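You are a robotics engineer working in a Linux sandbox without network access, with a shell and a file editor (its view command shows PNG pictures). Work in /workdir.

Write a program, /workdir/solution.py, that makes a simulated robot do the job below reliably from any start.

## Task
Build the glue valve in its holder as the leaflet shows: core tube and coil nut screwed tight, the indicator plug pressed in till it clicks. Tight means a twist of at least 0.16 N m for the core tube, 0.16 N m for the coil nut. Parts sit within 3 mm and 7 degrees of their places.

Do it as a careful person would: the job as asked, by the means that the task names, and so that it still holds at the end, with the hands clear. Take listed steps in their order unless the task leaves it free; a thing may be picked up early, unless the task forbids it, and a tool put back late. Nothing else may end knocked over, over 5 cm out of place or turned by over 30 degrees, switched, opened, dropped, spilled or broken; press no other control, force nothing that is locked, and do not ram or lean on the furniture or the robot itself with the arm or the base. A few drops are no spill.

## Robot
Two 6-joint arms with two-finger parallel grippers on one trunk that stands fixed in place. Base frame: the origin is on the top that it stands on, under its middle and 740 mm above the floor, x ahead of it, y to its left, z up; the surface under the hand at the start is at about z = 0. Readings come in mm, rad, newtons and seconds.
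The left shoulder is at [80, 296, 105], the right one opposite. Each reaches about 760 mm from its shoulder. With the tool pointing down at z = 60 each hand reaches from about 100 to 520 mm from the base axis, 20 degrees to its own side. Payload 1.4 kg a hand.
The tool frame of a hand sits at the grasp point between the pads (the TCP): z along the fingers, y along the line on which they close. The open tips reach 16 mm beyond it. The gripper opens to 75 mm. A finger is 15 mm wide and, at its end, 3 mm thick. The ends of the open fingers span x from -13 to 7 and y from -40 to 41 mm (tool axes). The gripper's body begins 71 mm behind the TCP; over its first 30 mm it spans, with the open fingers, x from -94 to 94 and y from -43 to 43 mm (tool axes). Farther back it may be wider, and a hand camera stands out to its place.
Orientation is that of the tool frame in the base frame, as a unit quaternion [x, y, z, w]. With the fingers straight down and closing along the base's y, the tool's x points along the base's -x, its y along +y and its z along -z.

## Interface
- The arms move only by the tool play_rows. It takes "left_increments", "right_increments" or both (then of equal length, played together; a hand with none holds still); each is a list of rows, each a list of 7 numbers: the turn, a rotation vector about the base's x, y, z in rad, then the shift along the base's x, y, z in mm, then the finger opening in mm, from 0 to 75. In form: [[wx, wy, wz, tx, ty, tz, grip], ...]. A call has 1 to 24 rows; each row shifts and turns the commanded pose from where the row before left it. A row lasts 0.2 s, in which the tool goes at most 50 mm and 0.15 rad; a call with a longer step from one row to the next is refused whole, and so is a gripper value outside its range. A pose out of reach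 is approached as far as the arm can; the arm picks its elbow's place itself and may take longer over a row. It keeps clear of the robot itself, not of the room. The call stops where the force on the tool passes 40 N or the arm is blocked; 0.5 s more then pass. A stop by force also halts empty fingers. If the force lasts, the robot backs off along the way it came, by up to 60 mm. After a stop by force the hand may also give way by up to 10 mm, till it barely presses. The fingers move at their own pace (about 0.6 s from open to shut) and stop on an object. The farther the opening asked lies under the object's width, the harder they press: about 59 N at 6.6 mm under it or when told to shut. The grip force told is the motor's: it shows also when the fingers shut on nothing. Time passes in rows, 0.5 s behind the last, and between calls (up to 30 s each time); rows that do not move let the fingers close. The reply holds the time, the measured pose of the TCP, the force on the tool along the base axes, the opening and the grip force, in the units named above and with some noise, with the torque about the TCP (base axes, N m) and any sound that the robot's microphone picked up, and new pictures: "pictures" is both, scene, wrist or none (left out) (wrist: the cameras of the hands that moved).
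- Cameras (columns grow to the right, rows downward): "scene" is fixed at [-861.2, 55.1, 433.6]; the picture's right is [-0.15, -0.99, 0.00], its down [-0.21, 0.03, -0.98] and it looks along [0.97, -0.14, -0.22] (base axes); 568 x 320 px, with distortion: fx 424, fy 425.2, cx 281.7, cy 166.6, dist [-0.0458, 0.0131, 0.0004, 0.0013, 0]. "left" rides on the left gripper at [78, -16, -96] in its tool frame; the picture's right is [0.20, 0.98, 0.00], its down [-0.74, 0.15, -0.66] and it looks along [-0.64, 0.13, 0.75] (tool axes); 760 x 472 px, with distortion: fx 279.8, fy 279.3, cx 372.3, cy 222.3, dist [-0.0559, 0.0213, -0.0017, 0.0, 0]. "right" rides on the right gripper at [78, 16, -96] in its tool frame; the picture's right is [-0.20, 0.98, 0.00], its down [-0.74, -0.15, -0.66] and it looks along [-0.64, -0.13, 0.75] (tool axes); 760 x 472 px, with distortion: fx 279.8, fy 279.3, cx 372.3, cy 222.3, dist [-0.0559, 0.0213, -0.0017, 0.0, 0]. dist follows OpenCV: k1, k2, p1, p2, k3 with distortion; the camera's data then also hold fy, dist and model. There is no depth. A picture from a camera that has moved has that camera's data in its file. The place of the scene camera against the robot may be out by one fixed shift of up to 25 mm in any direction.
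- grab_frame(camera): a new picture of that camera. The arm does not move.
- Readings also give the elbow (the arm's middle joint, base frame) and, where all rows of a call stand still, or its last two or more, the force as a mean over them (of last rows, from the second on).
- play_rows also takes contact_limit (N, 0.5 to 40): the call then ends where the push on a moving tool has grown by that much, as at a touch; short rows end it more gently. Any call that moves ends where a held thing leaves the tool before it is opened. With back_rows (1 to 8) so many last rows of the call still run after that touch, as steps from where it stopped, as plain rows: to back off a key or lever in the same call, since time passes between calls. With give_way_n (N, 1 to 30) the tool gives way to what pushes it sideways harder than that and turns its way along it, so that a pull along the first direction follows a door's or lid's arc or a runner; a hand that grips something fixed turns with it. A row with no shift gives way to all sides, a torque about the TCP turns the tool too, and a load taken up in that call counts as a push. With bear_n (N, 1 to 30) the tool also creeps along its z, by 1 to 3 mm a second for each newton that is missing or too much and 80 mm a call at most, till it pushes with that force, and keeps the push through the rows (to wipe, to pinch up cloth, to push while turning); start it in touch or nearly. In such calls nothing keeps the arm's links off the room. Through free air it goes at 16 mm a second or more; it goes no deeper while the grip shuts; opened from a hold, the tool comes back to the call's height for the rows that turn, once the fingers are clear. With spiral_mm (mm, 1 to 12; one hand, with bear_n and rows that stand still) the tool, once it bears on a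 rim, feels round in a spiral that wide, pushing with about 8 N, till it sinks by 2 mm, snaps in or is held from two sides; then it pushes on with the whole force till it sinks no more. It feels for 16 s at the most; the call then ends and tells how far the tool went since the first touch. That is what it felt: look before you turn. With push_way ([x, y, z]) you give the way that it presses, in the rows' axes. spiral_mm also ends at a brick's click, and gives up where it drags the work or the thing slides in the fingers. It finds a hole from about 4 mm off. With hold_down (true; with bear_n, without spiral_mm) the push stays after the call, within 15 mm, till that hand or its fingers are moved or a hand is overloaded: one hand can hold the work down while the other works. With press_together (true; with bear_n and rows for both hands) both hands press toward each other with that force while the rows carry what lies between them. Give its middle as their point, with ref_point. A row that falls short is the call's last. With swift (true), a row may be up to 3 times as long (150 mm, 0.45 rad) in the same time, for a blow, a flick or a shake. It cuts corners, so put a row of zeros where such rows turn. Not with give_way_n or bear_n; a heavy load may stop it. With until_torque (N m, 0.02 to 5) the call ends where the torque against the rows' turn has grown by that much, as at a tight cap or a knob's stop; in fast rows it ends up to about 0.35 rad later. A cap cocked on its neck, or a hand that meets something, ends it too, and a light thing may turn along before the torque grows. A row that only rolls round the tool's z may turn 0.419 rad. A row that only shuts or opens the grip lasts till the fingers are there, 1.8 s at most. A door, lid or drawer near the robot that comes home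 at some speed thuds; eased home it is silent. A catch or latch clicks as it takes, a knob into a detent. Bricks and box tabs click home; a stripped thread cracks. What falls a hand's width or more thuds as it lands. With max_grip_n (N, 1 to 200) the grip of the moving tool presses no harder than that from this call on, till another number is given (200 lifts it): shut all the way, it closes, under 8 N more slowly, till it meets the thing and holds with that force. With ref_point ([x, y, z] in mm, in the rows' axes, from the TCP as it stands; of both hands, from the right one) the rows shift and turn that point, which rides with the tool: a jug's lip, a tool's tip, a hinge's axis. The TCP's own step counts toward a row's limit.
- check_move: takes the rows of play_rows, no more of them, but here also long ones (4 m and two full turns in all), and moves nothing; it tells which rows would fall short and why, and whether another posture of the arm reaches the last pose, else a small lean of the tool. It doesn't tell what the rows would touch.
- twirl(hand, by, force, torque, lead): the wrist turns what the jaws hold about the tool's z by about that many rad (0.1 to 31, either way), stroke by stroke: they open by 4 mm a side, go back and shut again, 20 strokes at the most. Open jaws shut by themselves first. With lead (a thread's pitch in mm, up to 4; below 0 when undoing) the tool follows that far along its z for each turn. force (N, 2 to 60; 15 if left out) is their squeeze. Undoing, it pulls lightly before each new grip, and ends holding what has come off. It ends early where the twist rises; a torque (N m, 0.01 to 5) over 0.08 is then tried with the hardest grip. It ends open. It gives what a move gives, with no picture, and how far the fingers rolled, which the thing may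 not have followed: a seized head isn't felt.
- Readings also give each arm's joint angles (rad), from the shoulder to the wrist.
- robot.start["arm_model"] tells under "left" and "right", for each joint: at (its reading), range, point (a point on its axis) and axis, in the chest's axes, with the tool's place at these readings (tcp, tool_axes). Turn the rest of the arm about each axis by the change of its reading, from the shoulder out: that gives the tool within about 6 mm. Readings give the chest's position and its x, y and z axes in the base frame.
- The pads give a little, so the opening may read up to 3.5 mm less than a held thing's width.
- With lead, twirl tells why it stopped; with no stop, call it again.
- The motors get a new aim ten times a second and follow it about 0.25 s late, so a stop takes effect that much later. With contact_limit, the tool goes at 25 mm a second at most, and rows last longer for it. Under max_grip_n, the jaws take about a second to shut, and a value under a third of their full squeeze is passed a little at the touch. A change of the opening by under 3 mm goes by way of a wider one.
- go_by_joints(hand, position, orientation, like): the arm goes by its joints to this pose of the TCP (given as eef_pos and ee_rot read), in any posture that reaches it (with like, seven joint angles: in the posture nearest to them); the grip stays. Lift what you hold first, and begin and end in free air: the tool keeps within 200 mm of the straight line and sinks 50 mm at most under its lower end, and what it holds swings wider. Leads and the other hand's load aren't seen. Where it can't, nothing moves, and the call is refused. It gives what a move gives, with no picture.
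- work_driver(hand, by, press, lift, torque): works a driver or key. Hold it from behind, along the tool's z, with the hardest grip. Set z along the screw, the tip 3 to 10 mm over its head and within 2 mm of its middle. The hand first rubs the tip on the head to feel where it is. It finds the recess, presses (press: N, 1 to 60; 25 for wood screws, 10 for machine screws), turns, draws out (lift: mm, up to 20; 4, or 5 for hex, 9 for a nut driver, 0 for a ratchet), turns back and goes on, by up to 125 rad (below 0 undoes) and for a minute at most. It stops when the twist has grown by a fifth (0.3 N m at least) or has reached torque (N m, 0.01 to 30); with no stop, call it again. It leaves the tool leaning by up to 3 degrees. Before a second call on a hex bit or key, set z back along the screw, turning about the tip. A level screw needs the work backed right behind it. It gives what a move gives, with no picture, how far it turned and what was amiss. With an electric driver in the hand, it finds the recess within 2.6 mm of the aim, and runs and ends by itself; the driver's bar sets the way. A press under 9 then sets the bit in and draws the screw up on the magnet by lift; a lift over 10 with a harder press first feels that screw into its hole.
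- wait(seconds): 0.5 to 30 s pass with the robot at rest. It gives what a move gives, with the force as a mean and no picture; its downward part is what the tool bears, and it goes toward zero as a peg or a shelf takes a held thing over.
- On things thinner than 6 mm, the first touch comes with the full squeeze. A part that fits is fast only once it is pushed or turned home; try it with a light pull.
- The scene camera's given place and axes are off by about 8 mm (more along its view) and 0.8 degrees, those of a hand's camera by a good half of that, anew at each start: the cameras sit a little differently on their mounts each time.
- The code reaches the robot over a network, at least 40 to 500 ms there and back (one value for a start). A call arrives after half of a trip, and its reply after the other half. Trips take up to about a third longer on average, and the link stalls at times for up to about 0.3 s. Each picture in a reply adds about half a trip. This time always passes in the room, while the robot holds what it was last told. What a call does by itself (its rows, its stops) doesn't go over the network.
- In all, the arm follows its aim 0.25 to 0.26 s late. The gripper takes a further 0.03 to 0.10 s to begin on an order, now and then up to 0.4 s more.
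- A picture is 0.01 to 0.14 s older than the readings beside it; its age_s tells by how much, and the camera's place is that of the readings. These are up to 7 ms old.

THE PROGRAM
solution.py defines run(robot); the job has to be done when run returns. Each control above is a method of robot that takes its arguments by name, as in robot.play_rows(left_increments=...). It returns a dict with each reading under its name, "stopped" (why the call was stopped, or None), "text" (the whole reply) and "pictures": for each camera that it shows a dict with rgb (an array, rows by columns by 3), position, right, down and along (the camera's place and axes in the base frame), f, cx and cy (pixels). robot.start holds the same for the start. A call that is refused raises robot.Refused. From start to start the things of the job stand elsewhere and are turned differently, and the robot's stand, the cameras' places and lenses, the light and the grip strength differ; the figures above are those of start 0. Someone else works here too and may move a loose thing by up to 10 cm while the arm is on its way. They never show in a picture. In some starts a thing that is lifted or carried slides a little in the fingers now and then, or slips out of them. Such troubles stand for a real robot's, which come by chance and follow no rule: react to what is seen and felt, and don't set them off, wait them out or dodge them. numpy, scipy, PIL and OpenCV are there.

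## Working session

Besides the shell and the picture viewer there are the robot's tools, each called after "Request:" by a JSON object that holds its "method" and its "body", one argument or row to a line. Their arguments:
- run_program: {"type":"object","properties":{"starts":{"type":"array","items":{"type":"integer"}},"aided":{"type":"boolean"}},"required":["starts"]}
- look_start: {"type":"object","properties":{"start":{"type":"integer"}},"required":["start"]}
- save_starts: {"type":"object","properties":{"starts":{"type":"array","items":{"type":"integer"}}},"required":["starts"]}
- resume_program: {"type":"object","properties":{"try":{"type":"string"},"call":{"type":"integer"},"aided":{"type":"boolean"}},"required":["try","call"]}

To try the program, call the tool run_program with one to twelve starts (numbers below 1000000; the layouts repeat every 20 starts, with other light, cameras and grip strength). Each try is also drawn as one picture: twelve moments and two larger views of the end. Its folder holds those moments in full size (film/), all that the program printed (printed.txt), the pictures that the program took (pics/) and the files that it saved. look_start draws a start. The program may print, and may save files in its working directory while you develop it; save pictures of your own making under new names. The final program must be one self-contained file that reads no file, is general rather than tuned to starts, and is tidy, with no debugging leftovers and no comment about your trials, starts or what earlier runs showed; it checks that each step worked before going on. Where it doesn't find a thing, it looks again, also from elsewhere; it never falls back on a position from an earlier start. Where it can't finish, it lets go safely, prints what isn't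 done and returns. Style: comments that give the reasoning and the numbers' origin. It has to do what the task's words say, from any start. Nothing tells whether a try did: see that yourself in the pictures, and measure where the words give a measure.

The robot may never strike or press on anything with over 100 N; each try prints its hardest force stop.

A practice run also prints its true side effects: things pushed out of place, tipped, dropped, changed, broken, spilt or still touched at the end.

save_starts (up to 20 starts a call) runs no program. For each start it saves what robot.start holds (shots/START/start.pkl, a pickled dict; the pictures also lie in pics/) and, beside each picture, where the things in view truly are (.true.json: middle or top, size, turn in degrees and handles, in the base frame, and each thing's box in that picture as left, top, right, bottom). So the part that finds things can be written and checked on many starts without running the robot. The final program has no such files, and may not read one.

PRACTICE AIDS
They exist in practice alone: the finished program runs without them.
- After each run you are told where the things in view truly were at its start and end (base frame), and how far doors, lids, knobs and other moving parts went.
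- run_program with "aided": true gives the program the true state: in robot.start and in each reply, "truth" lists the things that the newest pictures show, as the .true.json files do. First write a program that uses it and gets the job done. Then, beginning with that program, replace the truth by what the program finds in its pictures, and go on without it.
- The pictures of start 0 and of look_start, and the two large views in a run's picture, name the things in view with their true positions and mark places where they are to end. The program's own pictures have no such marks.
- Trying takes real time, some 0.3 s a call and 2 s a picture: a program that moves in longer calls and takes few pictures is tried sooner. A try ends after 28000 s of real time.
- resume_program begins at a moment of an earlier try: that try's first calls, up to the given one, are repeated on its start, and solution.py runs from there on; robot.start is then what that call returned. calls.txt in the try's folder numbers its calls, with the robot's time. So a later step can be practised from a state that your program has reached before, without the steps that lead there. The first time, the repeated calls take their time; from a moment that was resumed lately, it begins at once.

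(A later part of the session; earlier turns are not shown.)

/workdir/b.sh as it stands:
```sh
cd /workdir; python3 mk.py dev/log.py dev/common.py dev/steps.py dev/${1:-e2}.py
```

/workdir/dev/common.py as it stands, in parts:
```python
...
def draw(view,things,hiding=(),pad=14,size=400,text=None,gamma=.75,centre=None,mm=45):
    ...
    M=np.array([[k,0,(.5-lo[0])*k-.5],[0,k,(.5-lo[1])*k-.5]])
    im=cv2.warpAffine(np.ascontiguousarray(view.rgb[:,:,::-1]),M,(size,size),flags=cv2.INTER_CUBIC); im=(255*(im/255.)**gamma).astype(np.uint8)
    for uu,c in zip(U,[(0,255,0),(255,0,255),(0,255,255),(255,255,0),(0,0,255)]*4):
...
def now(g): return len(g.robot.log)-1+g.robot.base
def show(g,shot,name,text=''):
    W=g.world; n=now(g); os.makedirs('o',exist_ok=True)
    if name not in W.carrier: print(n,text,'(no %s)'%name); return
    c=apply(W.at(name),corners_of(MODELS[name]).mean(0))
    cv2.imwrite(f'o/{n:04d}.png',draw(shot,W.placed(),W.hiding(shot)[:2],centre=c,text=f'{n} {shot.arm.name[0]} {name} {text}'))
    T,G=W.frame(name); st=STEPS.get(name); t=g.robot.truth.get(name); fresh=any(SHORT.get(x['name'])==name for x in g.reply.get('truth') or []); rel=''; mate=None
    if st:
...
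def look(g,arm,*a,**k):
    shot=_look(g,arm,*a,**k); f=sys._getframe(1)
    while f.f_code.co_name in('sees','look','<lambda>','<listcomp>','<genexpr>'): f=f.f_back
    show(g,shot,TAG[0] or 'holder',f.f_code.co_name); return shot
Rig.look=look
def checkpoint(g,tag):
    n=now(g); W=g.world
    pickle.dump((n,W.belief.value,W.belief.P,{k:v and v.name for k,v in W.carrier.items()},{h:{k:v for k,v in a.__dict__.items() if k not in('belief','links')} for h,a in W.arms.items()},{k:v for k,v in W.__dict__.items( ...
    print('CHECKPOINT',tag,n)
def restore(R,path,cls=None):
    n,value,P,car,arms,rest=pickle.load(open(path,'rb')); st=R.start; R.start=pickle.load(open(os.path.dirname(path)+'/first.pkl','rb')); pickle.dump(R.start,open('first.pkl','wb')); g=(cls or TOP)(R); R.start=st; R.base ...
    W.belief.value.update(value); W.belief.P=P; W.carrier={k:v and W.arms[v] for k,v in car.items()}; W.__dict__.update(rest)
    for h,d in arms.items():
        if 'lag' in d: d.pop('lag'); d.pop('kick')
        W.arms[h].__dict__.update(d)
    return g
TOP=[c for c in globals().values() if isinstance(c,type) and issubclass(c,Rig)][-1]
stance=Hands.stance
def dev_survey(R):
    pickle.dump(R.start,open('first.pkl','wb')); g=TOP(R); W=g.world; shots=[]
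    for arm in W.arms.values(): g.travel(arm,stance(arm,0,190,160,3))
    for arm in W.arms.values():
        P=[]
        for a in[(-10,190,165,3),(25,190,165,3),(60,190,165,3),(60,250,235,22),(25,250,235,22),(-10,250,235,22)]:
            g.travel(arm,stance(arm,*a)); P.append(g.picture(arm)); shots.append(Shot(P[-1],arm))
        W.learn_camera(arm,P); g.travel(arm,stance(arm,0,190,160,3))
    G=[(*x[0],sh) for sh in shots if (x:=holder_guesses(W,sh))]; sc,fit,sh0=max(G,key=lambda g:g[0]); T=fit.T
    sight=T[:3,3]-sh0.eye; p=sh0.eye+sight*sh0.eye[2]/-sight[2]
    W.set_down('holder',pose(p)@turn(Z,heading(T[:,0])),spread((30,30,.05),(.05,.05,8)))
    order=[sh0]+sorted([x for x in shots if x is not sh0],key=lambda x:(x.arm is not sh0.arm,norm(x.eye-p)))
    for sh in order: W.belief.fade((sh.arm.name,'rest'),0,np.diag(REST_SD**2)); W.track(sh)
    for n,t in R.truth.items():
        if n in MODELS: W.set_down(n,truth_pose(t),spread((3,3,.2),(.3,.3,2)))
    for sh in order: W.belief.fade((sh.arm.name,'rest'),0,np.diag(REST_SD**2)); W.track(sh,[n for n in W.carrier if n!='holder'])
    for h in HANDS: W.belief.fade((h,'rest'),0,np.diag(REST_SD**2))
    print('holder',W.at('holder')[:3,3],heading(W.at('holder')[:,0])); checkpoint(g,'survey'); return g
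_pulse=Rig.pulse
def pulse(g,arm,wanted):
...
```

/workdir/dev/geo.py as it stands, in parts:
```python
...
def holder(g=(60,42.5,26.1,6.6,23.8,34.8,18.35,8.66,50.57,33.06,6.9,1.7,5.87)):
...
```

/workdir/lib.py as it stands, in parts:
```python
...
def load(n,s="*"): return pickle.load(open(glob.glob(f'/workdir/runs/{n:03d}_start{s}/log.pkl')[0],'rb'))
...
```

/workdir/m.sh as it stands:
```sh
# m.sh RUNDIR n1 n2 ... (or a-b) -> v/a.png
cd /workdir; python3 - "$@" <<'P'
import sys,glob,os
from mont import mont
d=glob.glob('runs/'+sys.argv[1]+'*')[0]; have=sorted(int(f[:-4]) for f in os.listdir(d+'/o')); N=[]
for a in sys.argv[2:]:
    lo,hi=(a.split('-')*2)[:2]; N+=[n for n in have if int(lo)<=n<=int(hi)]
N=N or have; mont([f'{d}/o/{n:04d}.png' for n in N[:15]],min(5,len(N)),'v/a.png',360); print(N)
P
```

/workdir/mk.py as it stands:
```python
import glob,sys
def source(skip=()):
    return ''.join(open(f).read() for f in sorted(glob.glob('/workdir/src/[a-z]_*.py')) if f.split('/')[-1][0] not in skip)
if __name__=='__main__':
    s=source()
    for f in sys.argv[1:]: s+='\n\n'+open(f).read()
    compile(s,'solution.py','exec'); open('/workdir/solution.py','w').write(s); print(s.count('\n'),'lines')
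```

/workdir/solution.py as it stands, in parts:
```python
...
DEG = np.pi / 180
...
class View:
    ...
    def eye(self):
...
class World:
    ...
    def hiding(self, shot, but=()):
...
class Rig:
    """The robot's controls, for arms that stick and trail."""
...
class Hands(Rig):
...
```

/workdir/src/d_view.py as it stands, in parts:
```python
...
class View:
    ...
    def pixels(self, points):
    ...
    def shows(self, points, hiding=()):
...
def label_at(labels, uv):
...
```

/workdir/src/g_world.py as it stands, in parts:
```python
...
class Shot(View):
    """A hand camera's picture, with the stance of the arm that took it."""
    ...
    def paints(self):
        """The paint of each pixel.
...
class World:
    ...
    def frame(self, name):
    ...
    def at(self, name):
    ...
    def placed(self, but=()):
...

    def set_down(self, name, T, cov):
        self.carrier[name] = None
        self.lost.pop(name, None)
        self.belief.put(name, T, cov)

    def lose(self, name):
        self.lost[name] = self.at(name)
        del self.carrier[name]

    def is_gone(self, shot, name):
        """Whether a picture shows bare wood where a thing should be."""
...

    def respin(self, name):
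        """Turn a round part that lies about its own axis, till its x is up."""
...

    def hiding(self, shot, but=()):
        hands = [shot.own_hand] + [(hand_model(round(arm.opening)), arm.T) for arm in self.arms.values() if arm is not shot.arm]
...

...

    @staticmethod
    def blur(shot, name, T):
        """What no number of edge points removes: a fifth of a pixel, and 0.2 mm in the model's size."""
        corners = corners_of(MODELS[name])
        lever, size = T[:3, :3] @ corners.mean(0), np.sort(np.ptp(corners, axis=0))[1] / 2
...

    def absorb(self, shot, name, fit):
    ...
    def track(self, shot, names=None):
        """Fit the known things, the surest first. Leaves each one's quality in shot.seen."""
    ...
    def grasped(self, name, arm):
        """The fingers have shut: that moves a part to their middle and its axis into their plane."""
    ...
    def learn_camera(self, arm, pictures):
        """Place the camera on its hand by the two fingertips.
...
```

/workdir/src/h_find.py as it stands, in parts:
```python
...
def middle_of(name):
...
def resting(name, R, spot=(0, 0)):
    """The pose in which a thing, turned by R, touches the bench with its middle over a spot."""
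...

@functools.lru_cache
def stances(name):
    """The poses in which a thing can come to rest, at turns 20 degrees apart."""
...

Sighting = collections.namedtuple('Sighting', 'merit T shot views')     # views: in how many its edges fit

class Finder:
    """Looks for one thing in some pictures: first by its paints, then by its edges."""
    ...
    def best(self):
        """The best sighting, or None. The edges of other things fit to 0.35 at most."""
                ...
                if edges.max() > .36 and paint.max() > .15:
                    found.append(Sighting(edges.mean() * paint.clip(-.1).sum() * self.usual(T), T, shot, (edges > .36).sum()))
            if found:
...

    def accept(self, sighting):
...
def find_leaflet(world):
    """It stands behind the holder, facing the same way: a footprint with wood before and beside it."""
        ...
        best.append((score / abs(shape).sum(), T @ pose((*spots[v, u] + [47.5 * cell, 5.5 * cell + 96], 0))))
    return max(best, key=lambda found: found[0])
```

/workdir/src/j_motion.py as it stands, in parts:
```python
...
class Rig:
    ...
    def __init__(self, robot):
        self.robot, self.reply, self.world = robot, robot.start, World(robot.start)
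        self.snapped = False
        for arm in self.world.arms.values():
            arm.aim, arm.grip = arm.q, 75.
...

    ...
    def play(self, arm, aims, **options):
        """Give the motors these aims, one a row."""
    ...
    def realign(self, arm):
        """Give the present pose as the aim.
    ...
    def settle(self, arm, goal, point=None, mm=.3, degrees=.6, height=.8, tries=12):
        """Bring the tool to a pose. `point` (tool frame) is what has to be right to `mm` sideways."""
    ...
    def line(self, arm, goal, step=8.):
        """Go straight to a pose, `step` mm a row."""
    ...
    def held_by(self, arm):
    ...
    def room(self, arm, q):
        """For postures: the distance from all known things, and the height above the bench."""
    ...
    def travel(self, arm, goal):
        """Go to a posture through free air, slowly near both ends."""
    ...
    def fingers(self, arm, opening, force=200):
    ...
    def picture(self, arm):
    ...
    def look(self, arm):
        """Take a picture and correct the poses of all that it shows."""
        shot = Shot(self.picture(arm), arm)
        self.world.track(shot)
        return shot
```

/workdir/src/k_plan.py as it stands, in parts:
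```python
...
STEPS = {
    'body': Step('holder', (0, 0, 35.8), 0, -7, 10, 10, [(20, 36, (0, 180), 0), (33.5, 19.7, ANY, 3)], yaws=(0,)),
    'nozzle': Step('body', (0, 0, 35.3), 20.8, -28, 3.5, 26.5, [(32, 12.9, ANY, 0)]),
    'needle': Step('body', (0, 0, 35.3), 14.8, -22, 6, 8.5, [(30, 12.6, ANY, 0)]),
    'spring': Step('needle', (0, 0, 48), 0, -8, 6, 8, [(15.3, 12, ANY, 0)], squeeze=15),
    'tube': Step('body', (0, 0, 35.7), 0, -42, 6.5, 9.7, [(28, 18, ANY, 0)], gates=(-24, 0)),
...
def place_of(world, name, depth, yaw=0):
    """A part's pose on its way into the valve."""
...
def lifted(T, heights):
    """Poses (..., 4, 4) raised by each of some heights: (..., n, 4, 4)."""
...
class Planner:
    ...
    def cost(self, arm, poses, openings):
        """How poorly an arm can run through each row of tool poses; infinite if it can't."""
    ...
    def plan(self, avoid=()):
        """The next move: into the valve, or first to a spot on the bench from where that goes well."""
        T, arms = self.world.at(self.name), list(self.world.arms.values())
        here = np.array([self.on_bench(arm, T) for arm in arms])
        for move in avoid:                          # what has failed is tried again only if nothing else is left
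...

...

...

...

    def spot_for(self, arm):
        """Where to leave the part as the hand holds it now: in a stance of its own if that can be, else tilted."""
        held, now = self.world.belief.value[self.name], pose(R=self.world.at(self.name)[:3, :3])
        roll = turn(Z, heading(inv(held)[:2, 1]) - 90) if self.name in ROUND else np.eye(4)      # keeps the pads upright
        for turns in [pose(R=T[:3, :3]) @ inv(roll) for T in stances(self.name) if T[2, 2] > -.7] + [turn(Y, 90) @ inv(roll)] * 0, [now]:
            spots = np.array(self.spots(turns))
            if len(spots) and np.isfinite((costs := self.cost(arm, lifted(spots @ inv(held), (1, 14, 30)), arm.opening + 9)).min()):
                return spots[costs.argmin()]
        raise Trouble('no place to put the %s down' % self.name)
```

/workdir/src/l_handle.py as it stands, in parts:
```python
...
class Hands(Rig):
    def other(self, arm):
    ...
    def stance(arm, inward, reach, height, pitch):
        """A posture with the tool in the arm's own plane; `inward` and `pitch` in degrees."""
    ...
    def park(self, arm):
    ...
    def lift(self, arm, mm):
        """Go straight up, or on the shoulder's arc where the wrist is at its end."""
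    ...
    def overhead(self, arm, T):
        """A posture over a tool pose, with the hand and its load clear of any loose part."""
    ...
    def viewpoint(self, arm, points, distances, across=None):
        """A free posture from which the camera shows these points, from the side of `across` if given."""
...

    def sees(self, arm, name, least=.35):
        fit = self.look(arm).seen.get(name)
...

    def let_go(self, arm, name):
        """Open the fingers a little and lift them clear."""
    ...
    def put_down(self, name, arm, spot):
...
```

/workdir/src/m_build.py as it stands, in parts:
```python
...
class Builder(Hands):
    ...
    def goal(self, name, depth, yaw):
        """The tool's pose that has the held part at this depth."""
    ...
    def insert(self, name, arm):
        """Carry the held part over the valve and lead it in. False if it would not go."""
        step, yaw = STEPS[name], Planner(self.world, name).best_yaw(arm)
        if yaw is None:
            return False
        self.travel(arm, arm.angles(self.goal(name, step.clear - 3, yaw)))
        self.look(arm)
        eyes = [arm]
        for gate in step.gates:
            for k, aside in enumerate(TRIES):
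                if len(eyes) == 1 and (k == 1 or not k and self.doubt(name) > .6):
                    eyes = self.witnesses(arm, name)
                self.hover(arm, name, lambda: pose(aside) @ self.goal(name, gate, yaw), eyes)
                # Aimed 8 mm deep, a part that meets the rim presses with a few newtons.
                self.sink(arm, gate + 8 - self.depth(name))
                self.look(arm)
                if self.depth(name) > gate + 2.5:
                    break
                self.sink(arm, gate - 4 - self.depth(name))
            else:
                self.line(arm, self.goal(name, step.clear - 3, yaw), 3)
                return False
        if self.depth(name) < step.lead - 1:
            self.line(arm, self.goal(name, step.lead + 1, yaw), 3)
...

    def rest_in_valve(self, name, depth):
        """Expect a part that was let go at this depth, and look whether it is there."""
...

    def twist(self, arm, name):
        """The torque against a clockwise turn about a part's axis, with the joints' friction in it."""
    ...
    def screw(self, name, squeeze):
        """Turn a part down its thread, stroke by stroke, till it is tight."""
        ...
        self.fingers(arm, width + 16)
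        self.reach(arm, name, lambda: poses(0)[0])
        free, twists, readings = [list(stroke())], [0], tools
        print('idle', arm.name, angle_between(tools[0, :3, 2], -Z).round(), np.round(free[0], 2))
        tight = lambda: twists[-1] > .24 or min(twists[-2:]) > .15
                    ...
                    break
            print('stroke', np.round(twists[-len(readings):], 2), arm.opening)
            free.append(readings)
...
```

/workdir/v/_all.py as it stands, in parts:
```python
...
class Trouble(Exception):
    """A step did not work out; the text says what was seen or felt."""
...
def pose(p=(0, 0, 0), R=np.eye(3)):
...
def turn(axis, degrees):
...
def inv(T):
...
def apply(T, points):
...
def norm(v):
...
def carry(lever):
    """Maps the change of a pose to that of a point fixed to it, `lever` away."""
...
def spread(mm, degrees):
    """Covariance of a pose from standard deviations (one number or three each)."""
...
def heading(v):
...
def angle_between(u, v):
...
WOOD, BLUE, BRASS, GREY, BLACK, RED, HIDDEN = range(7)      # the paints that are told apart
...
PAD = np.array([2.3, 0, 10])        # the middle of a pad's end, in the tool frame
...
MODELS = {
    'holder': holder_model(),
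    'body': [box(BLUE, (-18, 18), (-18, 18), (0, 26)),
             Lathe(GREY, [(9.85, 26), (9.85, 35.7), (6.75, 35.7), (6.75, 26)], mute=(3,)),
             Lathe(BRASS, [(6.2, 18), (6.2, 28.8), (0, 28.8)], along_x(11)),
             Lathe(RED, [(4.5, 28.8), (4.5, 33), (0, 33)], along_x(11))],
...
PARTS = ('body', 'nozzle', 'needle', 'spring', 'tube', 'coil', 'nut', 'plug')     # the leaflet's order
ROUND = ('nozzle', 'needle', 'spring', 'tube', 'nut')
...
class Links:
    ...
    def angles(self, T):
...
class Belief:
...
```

```bash
cd /workdir && python3 - <<'E'
s=open('src/h_find.py').read()
i=s.index('@functools.lru_cache\ndef stances'); j=s.index('Sighting = ')
s=s[:i]+'''def ways_to_rest(name):
    """How a thing can be turned when it rests on the bench: upright first, then lying with its x up."""
    upright, lying, over = turn(Y, (0, -90, 180))
    return {'holder': [upright], 'rack': [upright], 'needle': [lying],
            'tube': [upright, turn(Y, -99.5)]                   # on its collar's rim and its shoulder
            }.get(name, [upright, lying, over] + [*turn(X, (-90, 90))] * (name not in ROUND))


@functools.lru_cache
def stances(name):
    """The same as poses, at turns 20 degrees apart."""
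    return [resting(name, spin @ R) for R in ways_to_rest(name)
            for spin in turn(Z, [0] if name in ROUND and abs(R[2, 2]) > .9 else range(0, 360, 20))]


'''+s[j:]
open('src/h_find.py','w').write(s)
s=open('src/g_world.py').read()
i=s.index("    def respin"); j=s.index("    def hiding")
s=s[:i]+'''    def respin(self, name, up):
        """Turn a round part's frame about its axis till its x points most toward `up`."""
        up = up @ self.at(name)[:3, :2]
        if name in ROUND and norm(up) > .3:
            self.belief.value[name] = self.belief.value[name] @ turn(Z, heading(up))

'''+s[j:]
open('src/g_world.py','w').write(s)
s=open('src/k_plan.py').read()
i=s.index("    def spot_for")
s=s[:i]+'''    def spot_for(self, arm):
        """Where to leave the part as the hand holds it now: at rest if that can be, else as it is turned."""
        self.world.respin(self.name, -arm.T[:3, 2])
        held, ways = self.world.belief.value[self.name], ways_to_rest(self.name)
        for R in [*ways[:2][::-1 if self.name == 'nozzle' else 1], *ways[2:], pose(R=self.world.at(self.name)[:3, :3])]:
            spots = np.array(self.spots([R]))
            costs = self.cost(arm, lifted(spots @ inv(held), (1, 14, 30)), arm.opening + 9)
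            if np.isfinite(costs.min()):
                return spots[costs.argmin()]
        raise Trouble('no place to put the %s down' % self.name)
'''
s=s.replace('''        T, arms = self.world.at(self.name), list(self.world.arms.values())
''','''        self.world.respin(self.name, Z)
        T, arms = self.world.at(self.name), list(self.world.arms.values())
''')
open('src/k_plan.py','w').write(s)

s=open('src/l_handle.py').read()
i=s.index("    def sees"); j=s.index("    def let_go")
s=s[:i]+'''    def lookout(self, points, across=None):
        """A picture of some points by the nearer hand that is free and can see them, or None."""
        for arm in sorted(self.world.arms.values(), key=lambda arm: norm(arm.links.base - points.mean(0))):
            self.park(self.other(arm))
            view = self.viewpoint(arm, points, (190, 240, 310), across)
            if view is not None:
                self.fingers(arm, 75)
                self.travel(arm, view)
                return self.look(arm)

    def find(self, name, near, within, shots=()):
        """Look for a thing, from ever new places, till two pictures agree on it."""
        world, shots, checks = self.world, list(shots), 0
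        spots = near + np.mgrid[-1:1:11j, -1:1:11j].T.reshape(-1, 2) * within
        spots = np.insert(spots[(norm(spots - near) <= within) & (spots[:, 0] > 100)], 2, 10, 1)
        spots = spots[gap_to(world.placed(but=MODELS.keys() - {'leaflet'}), np.insert(spots, 3, 0, 1)[:, None]) > 20]
        order = norm(spots[:, :2] - near) / within
        for _ in range(16):
            finder = Finder(world, name, shots, near, within)
            sighting = finder.best()
            if sighting and sighting.views > 1:
                return finder.accept(sighting)
            if sighting and (checks := checks + 1) % 3:
                points = apply(sighting.T, part_points(name)[:, :3])
                shot = self.lookout(points, points.mean(0) - sighting.shot.eye)
            else:
                # Next is the spot that pictures have shown least, the nearer ones first.
                seen = sum((label_at(finder.paints[shot], shot.pixels(spots[None]))[0] != HIDDEN) * (250 / norm(spots - shot.eye)) ** 2 for shot in shots)
                k = (seen + order).argmin()
                order[k] += 2
                shot = self.lookout(spots[k] + 25 * np.array([X, -X, Y, -Y]))
            shots += [shot] * bool(shot)
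        raise Trouble('the %s is not to be found' % name)

    def expect(self, arm, name, least=.35):
        """Look; what is not where it was has to be looked for again."""
        world, shot = self.world, self.look(arm)
        fit = shot.seen.get(name)
        missing = [other for other in world.carrier.keys() - {name, 'holder', 'leaflet'} if not world.carrier[other] and world.is_gone(shot, other)]
        missing += [name] * (fit is None or fit.quality < least or fit.surprise > 5)
        for thing in missing:
            if not world.carrier[thing]:
                world.lose(thing)
        if missing:
            raise Trouble('not seen in place: ' + ', '.join(missing))

    def reach(self, arm, goal, look):
        """Bring the open fingers down to the pose goal(), with a look() at each stage."""
        self.travel(arm, self.overhead(arm, goal()))
        look(.35)
        self.line(arm, pose(30 * Z) @ goal())
        self.settle(arm, pose(30 * Z) @ goal(), PAD, 2.5, 3, 6)
        self.line(arm, pose(14 * Z) @ goal(), 5)
        look(.3)
        self.settle(arm, pose(14 * Z) @ goal(), PAD, 1.2, 1.5, 4)
        self.line(arm, pose(2 * Z) @ goal(), 4)
        self.settle(arm, goal(), PAD, .7, 1.5, .7)
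        look(.22)
        self.settle(arm, goal(), PAD, .7, 1.5, .7)

    def take(self, name, move):
        world, arm, grasp = self.world, move.arm, move.grasp
        self.park(self.other(arm))
        self.fingers(arm, grasp.width + 12)
        middle = carry(-world.at(name)[:3, :3] @ middle_of(name)[0])
        world.belief.loosen(name, middle @ spread((2, 2, 0), (0, 0, 6.1)) @ middle.T)     # it may have been nudged
        self.reach(arm, lambda: world.at(name) @ grasp.tool, lambda least: self.expect(arm, name, least))
        self.fingers(arm, 0, STEPS[name].squeeze)
        if not -4 < arm.opening - grasp.width < 2:
            world.lose(name)
            raise Trouble('the fingers closed to %.0f mm on the %s' % (arm.opening, name))
        world.grasped(name, arm)
        self.look(arm)
        self.lift(arm, 30)
        self.expect(arm, name, .3)

'''+s[j:]
open('src/l_handle.py','w').write(s)

s=open('src/m_build.py').read()
s=s.replace('''        """Carry the held part over the valve and lead it in. False if it would not go."""''','''        """Carry the held part over the valve and lead it in."""''')
s=s.replace('''        if yaw is None:
            return False
        self.travel(arm, arm.angles(self.goal(name, step.clear - 3, yaw)))
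        self.look(arm)
''','''        if yaw is None:
            raise Trouble('the %s does not sit in the fingers as planned' % name)
        self.travel(arm, arm.angles(self.goal(name, step.clear - 3, yaw)))
        self.expect(arm, name, .3)
''')
s=s.replace('''                self.line(arm, self.goal(name, step.clear - 3, yaw), 3)
                return False
''','''                raise Trouble('the %s does not go in' % name)
''').replace('''            self.look(arm)
        return True

    def rest_in_valve''','''            self.look(arm)

    def press(self, name, arm):
        """Push with growing force till the snap is heard; from 16 N on the valve would tip in its holder."""
        for force in (4, 5, 7, 9, 11):
            if not self.snapped:
                self.play(arm, [arm.aim] * 8, bear_n=force, push_way=[0, 0, -1])
        self.realign(arm)
        if not self.snapped:
            raise Trouble('the %s does not click' % name)

    def rest_in_valve''')
i=s.index("    def rest_in_valve"); j=s.index("    def twist")
s=s[:i]+'''    def shows_in_valve(self, name, shot, yaw):
        """Look for a part at all depths of its way in, and set it down at the one that fits best."""
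        world, step, fits = self.world, STEPS[name], []
        mate, G = world.frame(step.mate)
        wobble = 2 if name in ('needle', 'spring') else 1

        def expect(depth):
            T = place_of(world, name, depth, yaw)
            world.set_down(name, T, spread((.4, .4, 1.2), (wobble, wobble, 3)), carry(T[:3, 3] - mate[:3, 3]) @ G)

        for depth in np.arange(step.seat, max(step.seat - 28, -3), -2.5):
            expect(depth)
            fit = world.fit(shot, name)
            fits.append((fit.quality * (fit.count >= 20) - fit.surprise / 30, depth, fit))
        merit, depth, fit = max(fits, key=lambda one: one[0])
        if name == 'nozzle' and merit < .45:        # down in the body, it shows only as brass in the collar's bore
            expect(step.seat)
            bore = apply(mate, np.mgrid[-4:5, -4:5, 0:1].T.reshape(1, -1, 3) + step.mouth)
            return np.mean(label_at(shot.paints, shot.pixels(bore)) == BRASS) > .2
        expect(depth)
        if merit > .3:
            world.absorb(shot, name, fit)
        return merit > .3

    def inspect(self, name, yaw, shot=None):
        """Whether a part that no hand holds is in the valve: by the picture at hand, else by a new one."""
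        points = apply(place_of(self.world, name, STEPS[name].lead), part_points(name)[:, :3])
        if shot and self.shows_in_valve(name, shot, yaw):
            return True
        self.world.carrier.pop(name, None)
        for _ in range(2):
            shot = self.lookout(points[points[:, 2] > np.median(points[:, 2])], shot and points.mean(0) - shot.eye)
            if shot and self.shows_in_valve(name, shot, yaw):
                return True
            self.world.carrier.pop(name, None)
        return False

'''+s[j:]
s=s.replace("        self.reach(arm, name, lambda: poses(0)[0])","        self.reach(arm, lambda: poses(0)[0], lambda _: self.look(arm))")
open('src/m_build.py','w').write(s)
s=open('src/g_world.py').read()
s=s.replace("def set_down(self, name, T, cov):","def set_down(self, name, T, cov, tie=None):").replace("        self.belief.put(name, T, cov)\n\n    def lose","        self.belief.put(name, T, cov, tie)\n\n    def lose")
open('src/g_world.py','w').write(s)
E
cat > src/n_task.py <<'E'


# ---------------------------------------------------------------- the job

SQUEEZE_TO_TURN = {'tube': 200, 'nut': 45}      # the hardest grip slips on the tube's shank at 0.3 N m
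LOOSE = ('rack', 'plug', 'spring', 'body', 'coil', 'nut', 'nozzle', 'tube', 'needle')   # the easily mistaken last


class Job(Builder):
    def survey(self):
        """Look round with both hands; find the holder, which also tells the arms' errors, and then the rest."""
        world = self.world
        for arm in world.arms.values():
            self.park(arm)
        for arm in world.arms.values():
            pictures = []
            for inward, far in (-10, 0), (25, 0), (60, 0), (60, 1), (25, 1), (-10, 1):
                self.travel(arm, self.stance(arm, inward, *((250, 235, 22) if far else (190, 165, 3))))
                pictures.append(self.picture(arm))
                world.shots.append(Shot(pictures[-1], arm))
            world.learn_camera(arm, pictures)
            self.park(arm)
        self.find('holder', np.array([350, 0]), 450, world.shots)
        world.set_down('leaflet', find_leaflet(world), spread(1, 1))
        for name in LOOSE:
            world.lost[name] = world.at('holder')
            sighting = (finder := Finder(world, name, world.shots, world.at('holder')[:2, 3], 450)).best()
            if sighting and sighting.views > 1:
                finder.accept(sighting)
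        for name in list(world.lost):
            self.find(name, world.at('holder')[:2, 3], 400, world.shots)

    def catch_up(self, name):
        """Find again whatever has been moved or has fallen; the part in work may have landed in the valve."""
        world, step = self.world, STEPS[name]
        for thing in filter(world.lost.__contains__, LOOSE):
            last = world.lost[thing]
            if thing == name and norm((last - place_of(world, name, 0))[:2, 3]) < 15:
                if self.inspect(name, heading(last[:, 0]) - heading(place_of(world, name, 0)[:, 0])):
                    continue
                world.lost[thing] = last
            try:
                self.find(thing, last[:2, 3], 150, self.recent[-1:])
            except Trouble:
                self.find(thing, world.at('holder')[:2, 3], 500)

    def is_in(self, name, depth):
        """Whether a part stands in the valve at least so deep, upright and turned as the leaflet shows."""
        T, step = self.world.at(name), STEPS[name]
        turned = min(abs((self.yaw(name) - yaw + 180) % 360 - 180) for yaw in step.yaws) if step.yaws else 0
        return (norm((T - place_of(self.world, name, 0))[:2, 3]) < 3 and self.depth(name) > depth
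                and angle_between(T[:3, 2], Z) < 6 and turned < 5)

    def bring(self, name, failed):
        """Take a part and put it into the valve, or down where it can be taken better."""
        move = Planner(self.world, name).plan(failed)
        failed.append(move)
        self.take(name, move)
        if move.spot is not None:
            self.put_down(name, move.arm, move.spot)
            return
        self.snapped = False
        self.insert(name, move.arm)
        if name == 'plug':
            self.press(name, move.arm)
        yaw = self.yaw(name)
        self.let_go(move.arm, name)
        self.world.lose(name)
        last = self.world.lost[name]
        if not self.inspect(name, yaw, self.look(move.arm)):
            self.world.lost[name] = last
            raise Trouble('the %s did not stay in the valve' % name)

    def recover(self):
        """Bring the hands up and empty after a trouble, with a held part left on the bench."""
        for arm in self.world.arms.values():
            held = self.held_by(arm)
            if not held and arm.grip < 5:
                self.fingers(arm, arm.opening + 12)
            gap, height = self.room(arm, arm.q[None])[0]
            if held or gap < 15 or height < 60:
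                depth = self.depth(held) if held and norm((self.world.at(held) - place_of(self.world, held, 0))[:2, 3]) < 15 else -99
                self.lift(arm, max(25, depth - STEPS[held].clear + 3) if held else 25)
            if held:
                self.look(arm)
                self.put_down(held, arm, Planner(self.world, held).spot_for(arm))

    def assemble(self, name):
        step, failed, tight = STEPS[name], [], False
        for _ in range(12):
            try:
                self.recover()
                self.catch_up(name)
                if name in SQUEEZE_TO_TURN and self.is_in(name, step.lead - 2):
                    self.screw(name, SQUEEZE_TO_TURN[name])
                    return
                if self.is_in(name, step.seat - 2) and (name != 'plug' or self.snapped):
                    return
                self.bring(name, failed)
            except (Trouble, self.robot.Refused) as trouble:
                print('%s: %s' % (name, trouble))
        raise Trouble('the %s is not in place' % name)


def run(robot):
    job, to_do = Job(robot), list(PARTS)
    try:
        job.survey()
        while to_do:
            job.assemble(to_do[0])
            to_do.pop(0)
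    except (Trouble, robot.Refused) as trouble:
        print('Not done: %s (%s)' % (', '.join(to_do), trouble))
    with contextlib.suppress(Trouble, robot.Refused):
        job.recover()
        for arm in job.world.arms.values():
            job.park(arm)
E
python3 - <<'E'
s=open('/workdir/src/h_find.py').read()
s=s.replace("    return max(best, key=lambda found: found[0])\n","    return max(best, key=lambda found: found[0])[1]\n"); open('/workdir/src/h_find.py','w').write(s)
s=open('/workdir/src/j_motion.py').read()
s=s.replace("        self.snapped = False\n","        self.snapped, self.recent = False, []\n").replace("        self.world.track(shot)\n        return shot","        self.world.track(shot)\n        self.recent = [shot]\n        return shot"); open('/workdir/src/j_motion.py','w').write(s)
E
cat v/x2.txt; grep -l "heard" runs/028*/printed.txt; grep -m3 heard runs/028*/printed.txt | cut -c1-400
```

```text
0: leaf 0.83 17 1 hold3 rack3 plug3 spri3 body3 coil3 BAD(21,2,r0.00) nut3 nozz3 tube3 need3 20
1: leaf 0.77 6 1 hold3 rack3 plug3 spri1 body3 coil3 nut3 nozz3 tube3 need3 23
2: leaf 0.79 8 0 hold3 rack3 plug3 spri3 body3 coil3 nut3 nozz3 tube3 need3 25
3: leaf 0.81 10 0 hold3 rack3 plug3 spri3 body3 coil3 nut3 nozz3 tube1 need2 28
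4: leaf 0.78 8 1 hold3 rack3 plug3 spri3 body3 coil3 BAD(3,11,r0.00) nut3 nozzle NONE tube3 need3 24
5: leaf 0.84 3 0 hold3 rack3 plug3 spri3 body3 coil3 nut3 nozz3 tube3 need3 33
6: leaf 0.75 6 1 hold3 rack3 plug3 spri3 body3 coil3 nut3 nozz3 tube2 need3 BAD(18,20,r0.00) 25
runs/028_start1/printed.txt
   ! 902 play_rows None | ['heard: snap'] None
["right joints allow a turn about the tool's z of: [3.316, -0.873]", 'heard: snap']
```

```bash
cd /workdir && python3 - <<'E'
s=open('src/n_task.py').read()
s=s.replace('''            self.put_down(name, move.arm, move.spot)
            return
''','''            self.put_down(name, move.arm, move.spot)
            failed.clear()
            return
''')
s=s.replace('''        yaw = self.yaw(name)
        self.let_go(move.arm, name)
        self.world.lose(name)
        last = self.world.lost[name]
        if not self.inspect(name, yaw, self.look(move.arm)):
            self.world.lost[name] = last
            raise Trouble('the %s did not stay in the valve' % name)
''','''        self.let_go(move.arm, name)
        self.world.lose(name)
        if not self.inspect(name, self.look(move.arm)):
            raise Trouble('the %s did not stay in the valve' % name)
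''')
s=s.replace('''            if thing == name and norm((last - place_of(world, name, 0))[:2, 3]) < 15:
                if self.inspect(name, heading(last[:, 0]) - heading(place_of(world, name, 0)[:, 0])):
                    continue
                world.lost[thing] = last
''','''            if thing == name and norm((last - place_of(world, name, 0))[:2, 3]) < 15 and self.inspect(name):
                continue
''').replace("        world, step = self.world, STEPS[name]\n        for thing in filter","        world = self.world\n        for thing in filter")
s=s.replace('''                    self.screw(name, SQUEEZE_TO_TURN[name])
                    return
                if self.is_in(name, step.seat - 2) and (name != 'plug' or self.snapped):
                    return
''','''                    self.screw(name, SQUEEZE_TO_TURN[name])
                    if self.is_in(name, step.seat - 2):
                        return
                    raise Trouble('it is tight before it is down')
                if self.is_in(name, step.seat - 2) and (name != 'plug' or self.snapped):
                    return
''').replace("step, failed, tight = STEPS[name], [], False","step, failed = STEPS[name], []")
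open('src/n_task.py','w').write(s)
s=open('src/m_build.py').read()
i=s.index("    def inspect"); j=s.index("    def twist")
s=s[:i]+'''    def inspect(self, name, shot=None):
        """Whether a part that left the hand is in the valve: by the picture at hand, else by new ones."""
        last, place = self.world.lost[name], place_of(self.world, name, STEPS[name].lead)
        points = apply(place, part_points(name)[:, :3])
        points = points[points[:, 2] > np.median(points[:, 2])]
        for k in range(bool(not shot), 3):
            if k:
                shot = self.lookout(points, points.mean(0) - shot.eye if shot and name != 'nozzle' else X + Y)
            if shot and self.shows_in_valve(name, shot, heading(last[:, 0]) - heading(place[:, 0])):
                return True
            self.world.set_down(name, last, spread(1, 1))
            self.world.lose(name)
        return False

'''+s[j:]
s=s.replace("        self.lift(arm, 30)\n","        self.lift(arm, 30)\n        self.look(arm)\n") if s.endswith("        self.lift(arm, 30)\n") else s
s=s.replace("        print('idle'","        trace('idle'").replace("            print('stroke'","            trace('stroke'")
open('src/m_build.py','w').write(s)
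E
cat > dev/log.py <<'E'
import pickle, time, os, traceback, sys
np.set_printoptions(suppress=True,precision=2,linewidth=170); cv2.setNumThreads(1)
_tr=open('trace.txt','w',buffering=1); _print=print
def trace(*a): _print(*a,file=_tr)
def print(*a): _print('@%d'%(len(RB[0].log)-1+RB[0].base),*a); trace('***',*a)
RB=[None]
class Logged:
    def __init__(s,robot): RB[0]=s; s._r=robot; s.start=robot.start; s.Refused=robot.Refused; s.log=[dict(call='start',args={},rep=robot.start,h=None,tag=None)]; s.t0=time.time(); s.c0=time.process_time(); s.truth={}; s.base=0
    def __getattr__(s,k):
        def f(**a):
            assert len(s.log)<LIMIT[0],'call limit'; rep=getattr(s._r,k)(**a); lite=dict(rep)
            lite['pictures']={h:{**p,'rgb':cv2.imencode('.jpg',p['rgb'],[1,97,cv2.IMWRITE_JPEG_SAMPLING_FACTOR,0x111111])[1]} for h,p in rep.get('pictures',{}).items()}
            s.log.append(dict(call=k,args=a,rep=lite,h=a.get('camera'),tag=TAG[0]))
            for t in rep.get('truth') or []: s.truth[SHORT.get(t['name'],t['name'])]=t
            if rep['stopped'] or 'short' in rep['text'] or 'hear' in rep['text']: print('!',k,rep['stopped'],[l[:160] for l in rep['text'].split('\n') if 'short' in l or 'hear' in l])
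            return rep
        return f
    def save(s): pickle.dump(s.log,open('log.pkl','wb')); print('real',round(time.time()-s.t0),'cpu',round(time.process_time()-s.c0),'sim',s.log[-1]['rep']['time_s'])
TAG=['']; LIMIT=[2500]
SHORT={'valve body':'body','brass nozzle':'nozzle','armature needle':'needle','return spring':'spring','core tube':'tube','round coil':'coil','coil nut':'nut','indicator plug':'plug','valve parts block':'rack'}
MMD=np.array([1,1,1,DEG,DEG,DEG])
E
python3 - <<'E'
s=open('/workdir/dev/common.py').read()
i=s.index('def checkpoint'); j=s.index('_pulse=Rig.pulse')
s=s[:i]+'''def checkpoint(g,tag):
    n=now(g); W=g.world
    if not os.path.exists('shots.pkl'): pickle.dump([(x.arm.name,x.stance,dict(rgb=x.rgb,f=x.K[0,0],fy=x.K[1,1],cx=x.K[0,2],cy=x.K[1,2])) for x in W.shots],open('shots.pkl','wb'))
    pickle.dump((n,W.belief.value,W.belief.P,{k:v and v.name for k,v in W.carrier.items()},{h:{k:v for k,v in a.__dict__.items() if k not in('belief','links')} for h,a in W.arms.items()},{k:v for k,v in W.__dict__.items() if k not in('belief','arms','carrier','shots')}),open(f'ck_{tag}.pkl','wb'))
    trace('CHECKPOINT',tag,n)
def restore(R,path):
    d=os.path.dirname(path); n,value,P,car,arms,rest=pickle.load(open(path,'rb')); st=R.start; R.start=pickle.load(open(d+'/first.pkl','rb'))
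    if hasattr(R,'log'): pickle.dump(R.start,open('first.pkl','wb'))
    g=Job(R); R.start=st; R.base=n; W=g.world; g.reply=st
    W.belief.value.update(value); W.belief.P=P; W.carrier={k:v and W.arms[v] for k,v in car.items()}; W.__dict__.update(rest)
    for h,(q,play),p in pickle.load(open(d+'/shots.pkl','rb')): a=W.arms[h]; a.q,a.play,a.opening=q,play,75; W.shots.append(Shot(p,a))
    for h,x in arms.items(): W.arms[h].__dict__.update(x)
    return g
_assemble=Job.assemble
def assemble(g,name):
    TAG[0]=name; checkpoint(g,name); _assemble(g,name); t=g.robot.truth.get(name)
    print('ok',name,*((t['foot_top_z'][0],t['tilt']) if t else ()))
Job.assemble=assemble
_plan=Planner.plan
def plan(p,*a):
    m=_plan(p,*a); G=m.grasp.tool; T=p.world.at(p.name)
    (trace if m.spot is None else print)('plan',p.name,round(m.cost,1),m.arm.name,'lean',np.copysign(angle_between(G[:3,2],-Z),-G[2,0]).round(),'at',T[:3,3].round(),None if m.spot is None else m.spot[:3,3].round()); return m
Planner.plan=plan
_best=Finder.best
def best(f):
    b=_best(f); t=RB[0].truth.get(f.name); trace('find',f.name,len(f.shots),b and (round(b.merit,2),b.views,apply(b.T,f.middle).round(),b.T[2,2].round(1)),t and (t['centre'],t['tilt'])); return b
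Finder.best=best
_lookout=Hands.lookout
def lookout(g,points,*a):
    sh=_lookout(g,points,*a); trace('lookout',points.mean(0).round(),sh and (sh.arm.name,sh.eye.round())); return sh
Hands.lookout=lookout
'''+s[j:]
s=s.replace("print(n,","trace(n,").replace("('sees','look'","('look'")
s=s.replace("im=cv2.warpAffine","im=cv2.warpAffine").replace("f'o/{n:04d}.png'","f'o/{n:04d}.jpg'")
s=s.replace("    if name not in W.carrier: trace(n,text,'(no %s)'%name); return","    if name not in W.carrier:\n        trace(n,text,'(no %s)'%name)\n        if name in W.lost: cv2.imwrite(f'o/{n:04d}.jpg',draw(shot,W.placed(),W.hiding(shot)[:2],centre=W.lost[name][:3,3],text=f'{n} {shot.arm.name[0]} lost {name} {text}'))\n        return")
open('/workdir/dev/common.py','w').write(s)
E
cat > dev/e2.py <<'E'
_run=run
def run(robot):
    R=Logged(robot); pickle.dump(R.start,open('first.pkl','wb'))
    try: _run(R)
    except Exception: print(traceback.format_exc()[-900:])
    R.save()
E
cat > dev/e3.py <<'E'
def run(robot):
    R=Logged(robot); path,last=open('/workdir/dev/resume.txt').read().split()
    try:
        g=restore(R,path)
        for name in PARTS[PARTS.index(path.split('ck_')[1][:-4]):PARTS.index(last)+1]: g.assemble(name)
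    except Exception: print(traceback.format_exc()[-900:])
    R.save()
E
echo 'cd /workdir; python3 mk.py dev/log.py dev/common.py dev/${1:-e2}.py' > b.sh; sed -i 's/{n:04d}.png/{n:04d}.jpg/' m.sh; ./b.sh; df -h /workdir | tail -1; free -g | head -2; cat v/x2.txt | tail -13; python3 -m pyflakes solution.py 2>&1 | head
```

```text
2020 lines
/dev/vda        252G  2.9G   79G   4% /
               total        used        free      shared  buff/cache   available
Mem:               3           0           2           0           0           3
0: leaf 0.83 17 1 hold3 rack3 plug3 spri3 body3 coil3 BAD(21,2,r0.00) nut3 nozz3 tube3 need3 20
1: leaf 0.77 6 1 hold3 rack3 plug3 spri1 body3 coil3 nut3 nozz3 tube3 need3 23
2: leaf 0.79 8 0 hold3 rack3 plug3 spri3 body3 coil3 nut3 nozz3 tube3 need3 25
3: leaf 0.81 10 0 hold3 rack3 plug3 spri3 body3 coil3 nut3 nozz3 tube1 need2 28
4: leaf 0.78 8 1 hold3 rack3 plug3 spri3 body3 coil3 BAD(3,11,r0.00) nut3 nozzle NONE tube3 need3 24
5: leaf 0.84 3 0 hold3 rack3 plug3 spri3 body3 coil3 nut3 nozz3 tube3 need3 33
6: leaf 0.75 6 1 hold3 rack3 plug3 spri3 body3 coil3 nut3 nozz3 tube2 need3 BAD(18,20,r0.00) 25
7: leaf 0.76 19 2 hold3 rack3 plug2 spri3 body3 coil3 nut3 nozz3 tube3 need2 31
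8: leaf 0.82 8 0 hold3 rack3 plug2 spri3 body3 coil3 nut3 nozz2 BAD(7,180,r0.00) tube3 need2 28
9: leaf 0.67 24 1 hold3 rack3 plug2 spri3 body3 coil3 nut3 nozz3 tube3 need3 21
10: leaf 0.87 13 1 hold3 rack3 plug3 spri3 body3 coil3 nut3 nozz3 tube3 need3 22
python3.13: No module named pyflakes
```

```bash
cd /workdir && pkill -f x2.py; python3 - <<'E'
s=open('src/n_task.py').read()
s=s.replace('''        for _ in range(12):
            try:
                self.recover()
                self.catch_up(name)
''','''        trouble = None
        for _ in range(12):
            try:
                if trouble:
                    self.recover()
                    self.world.lose(name)
                    self.catch_up(name)
                    trouble = None
''').replace('''            except (Trouble, self.robot.Refused) as trouble:
                print('%s: %s' % (name, trouble))
''','''            except (Trouble, self.robot.Refused) as error:
                print(trouble := '%s: %s' % (name, error))
''').replace("        step, failed = STEPS[name], []\n        trouble = None\n","        step, failed, trouble = STEPS[name], [], None\n")
s=s.replace("            if sighting and sighting.views > 1:","            if sighting and sighting.views > 1 and sighting.usual:")
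open('src/n_task.py','w').write(s)
s=open('src/g_world.py').read()
s=s.replace('''        self.lost[name] = self.at(name)
        del self.carrier[name]
''','''        if name in self.carrier:
            self.lost[name] = self.at(name)
            del self.carrier[name]
''')
open('src/g_world.py','w').write(s)
s=open('src/l_handle.py').read()
s=s.replace("            if sighting and sighting.views > 1:","            if sighting and sighting.views > 1 and (sighting.usual or checks):")
s=s.replace('''            world.lose(name)
            raise Trouble('the fingers closed''','''            raise Trouble('the fingers closed''')
i=s.index("        missing = [other"); j=s.index("    def reach")
s=s[:i]+'''        missing = [other for other in LOOSE if other != name and other in world.carrier and world.is_gone(shot, other)]
        for other in missing:
            world.lose(other)
        if missing or fit is None or fit.quality < least or fit.surprise > 5:
            raise Trouble('the %s is not seen where it was' % (missing + [name])[0])

'''+s[j:]
s=s.replace('''        """Look; what is not where it was has to be looked for again."""''','''        """Look whether a part, and any other loose thing in view, is where it should be."""''')
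open('src/l_handle.py','w').write(s)
s=open('src/h_find.py').read()
s=s.replace("'merit T shot views')","'merit T shot views usual')").replace("(edges > .36).sum()))","(edges > .36).sum(), self.usual(T) > 1))")
s=s.replace('''    @staticmethod
    def usual(T):
        """Of stances that look much alike, the upright one is the likelier."""
        return 1.25 if T[2, 2] > .9 else 1''','''    def usual(self, T):
        """Of stances that look much alike, the one in which such a thing is laid out is the likelier."""
        return 1.25 if abs(T[2, 2] - ways_to_rest(self.name)[0][2, 2]) < .1 else 1''')
open('src/h_find.py','w').write(s)
s=open('src/n_task.py').read()
l=[x for x in s.splitlines(True) if x.startswith('LOOSE')][0]; open('src/n_task.py','w').write(s.replace(l,''))
open('src/c_models.py','a').write(l)
E
./b.sh; (sleep 150; ps aux --sort=-rss | head -8 | cut -c1-170; free -m) > v/ps.txt 2>&1 &
```

```text
2020 lines
```

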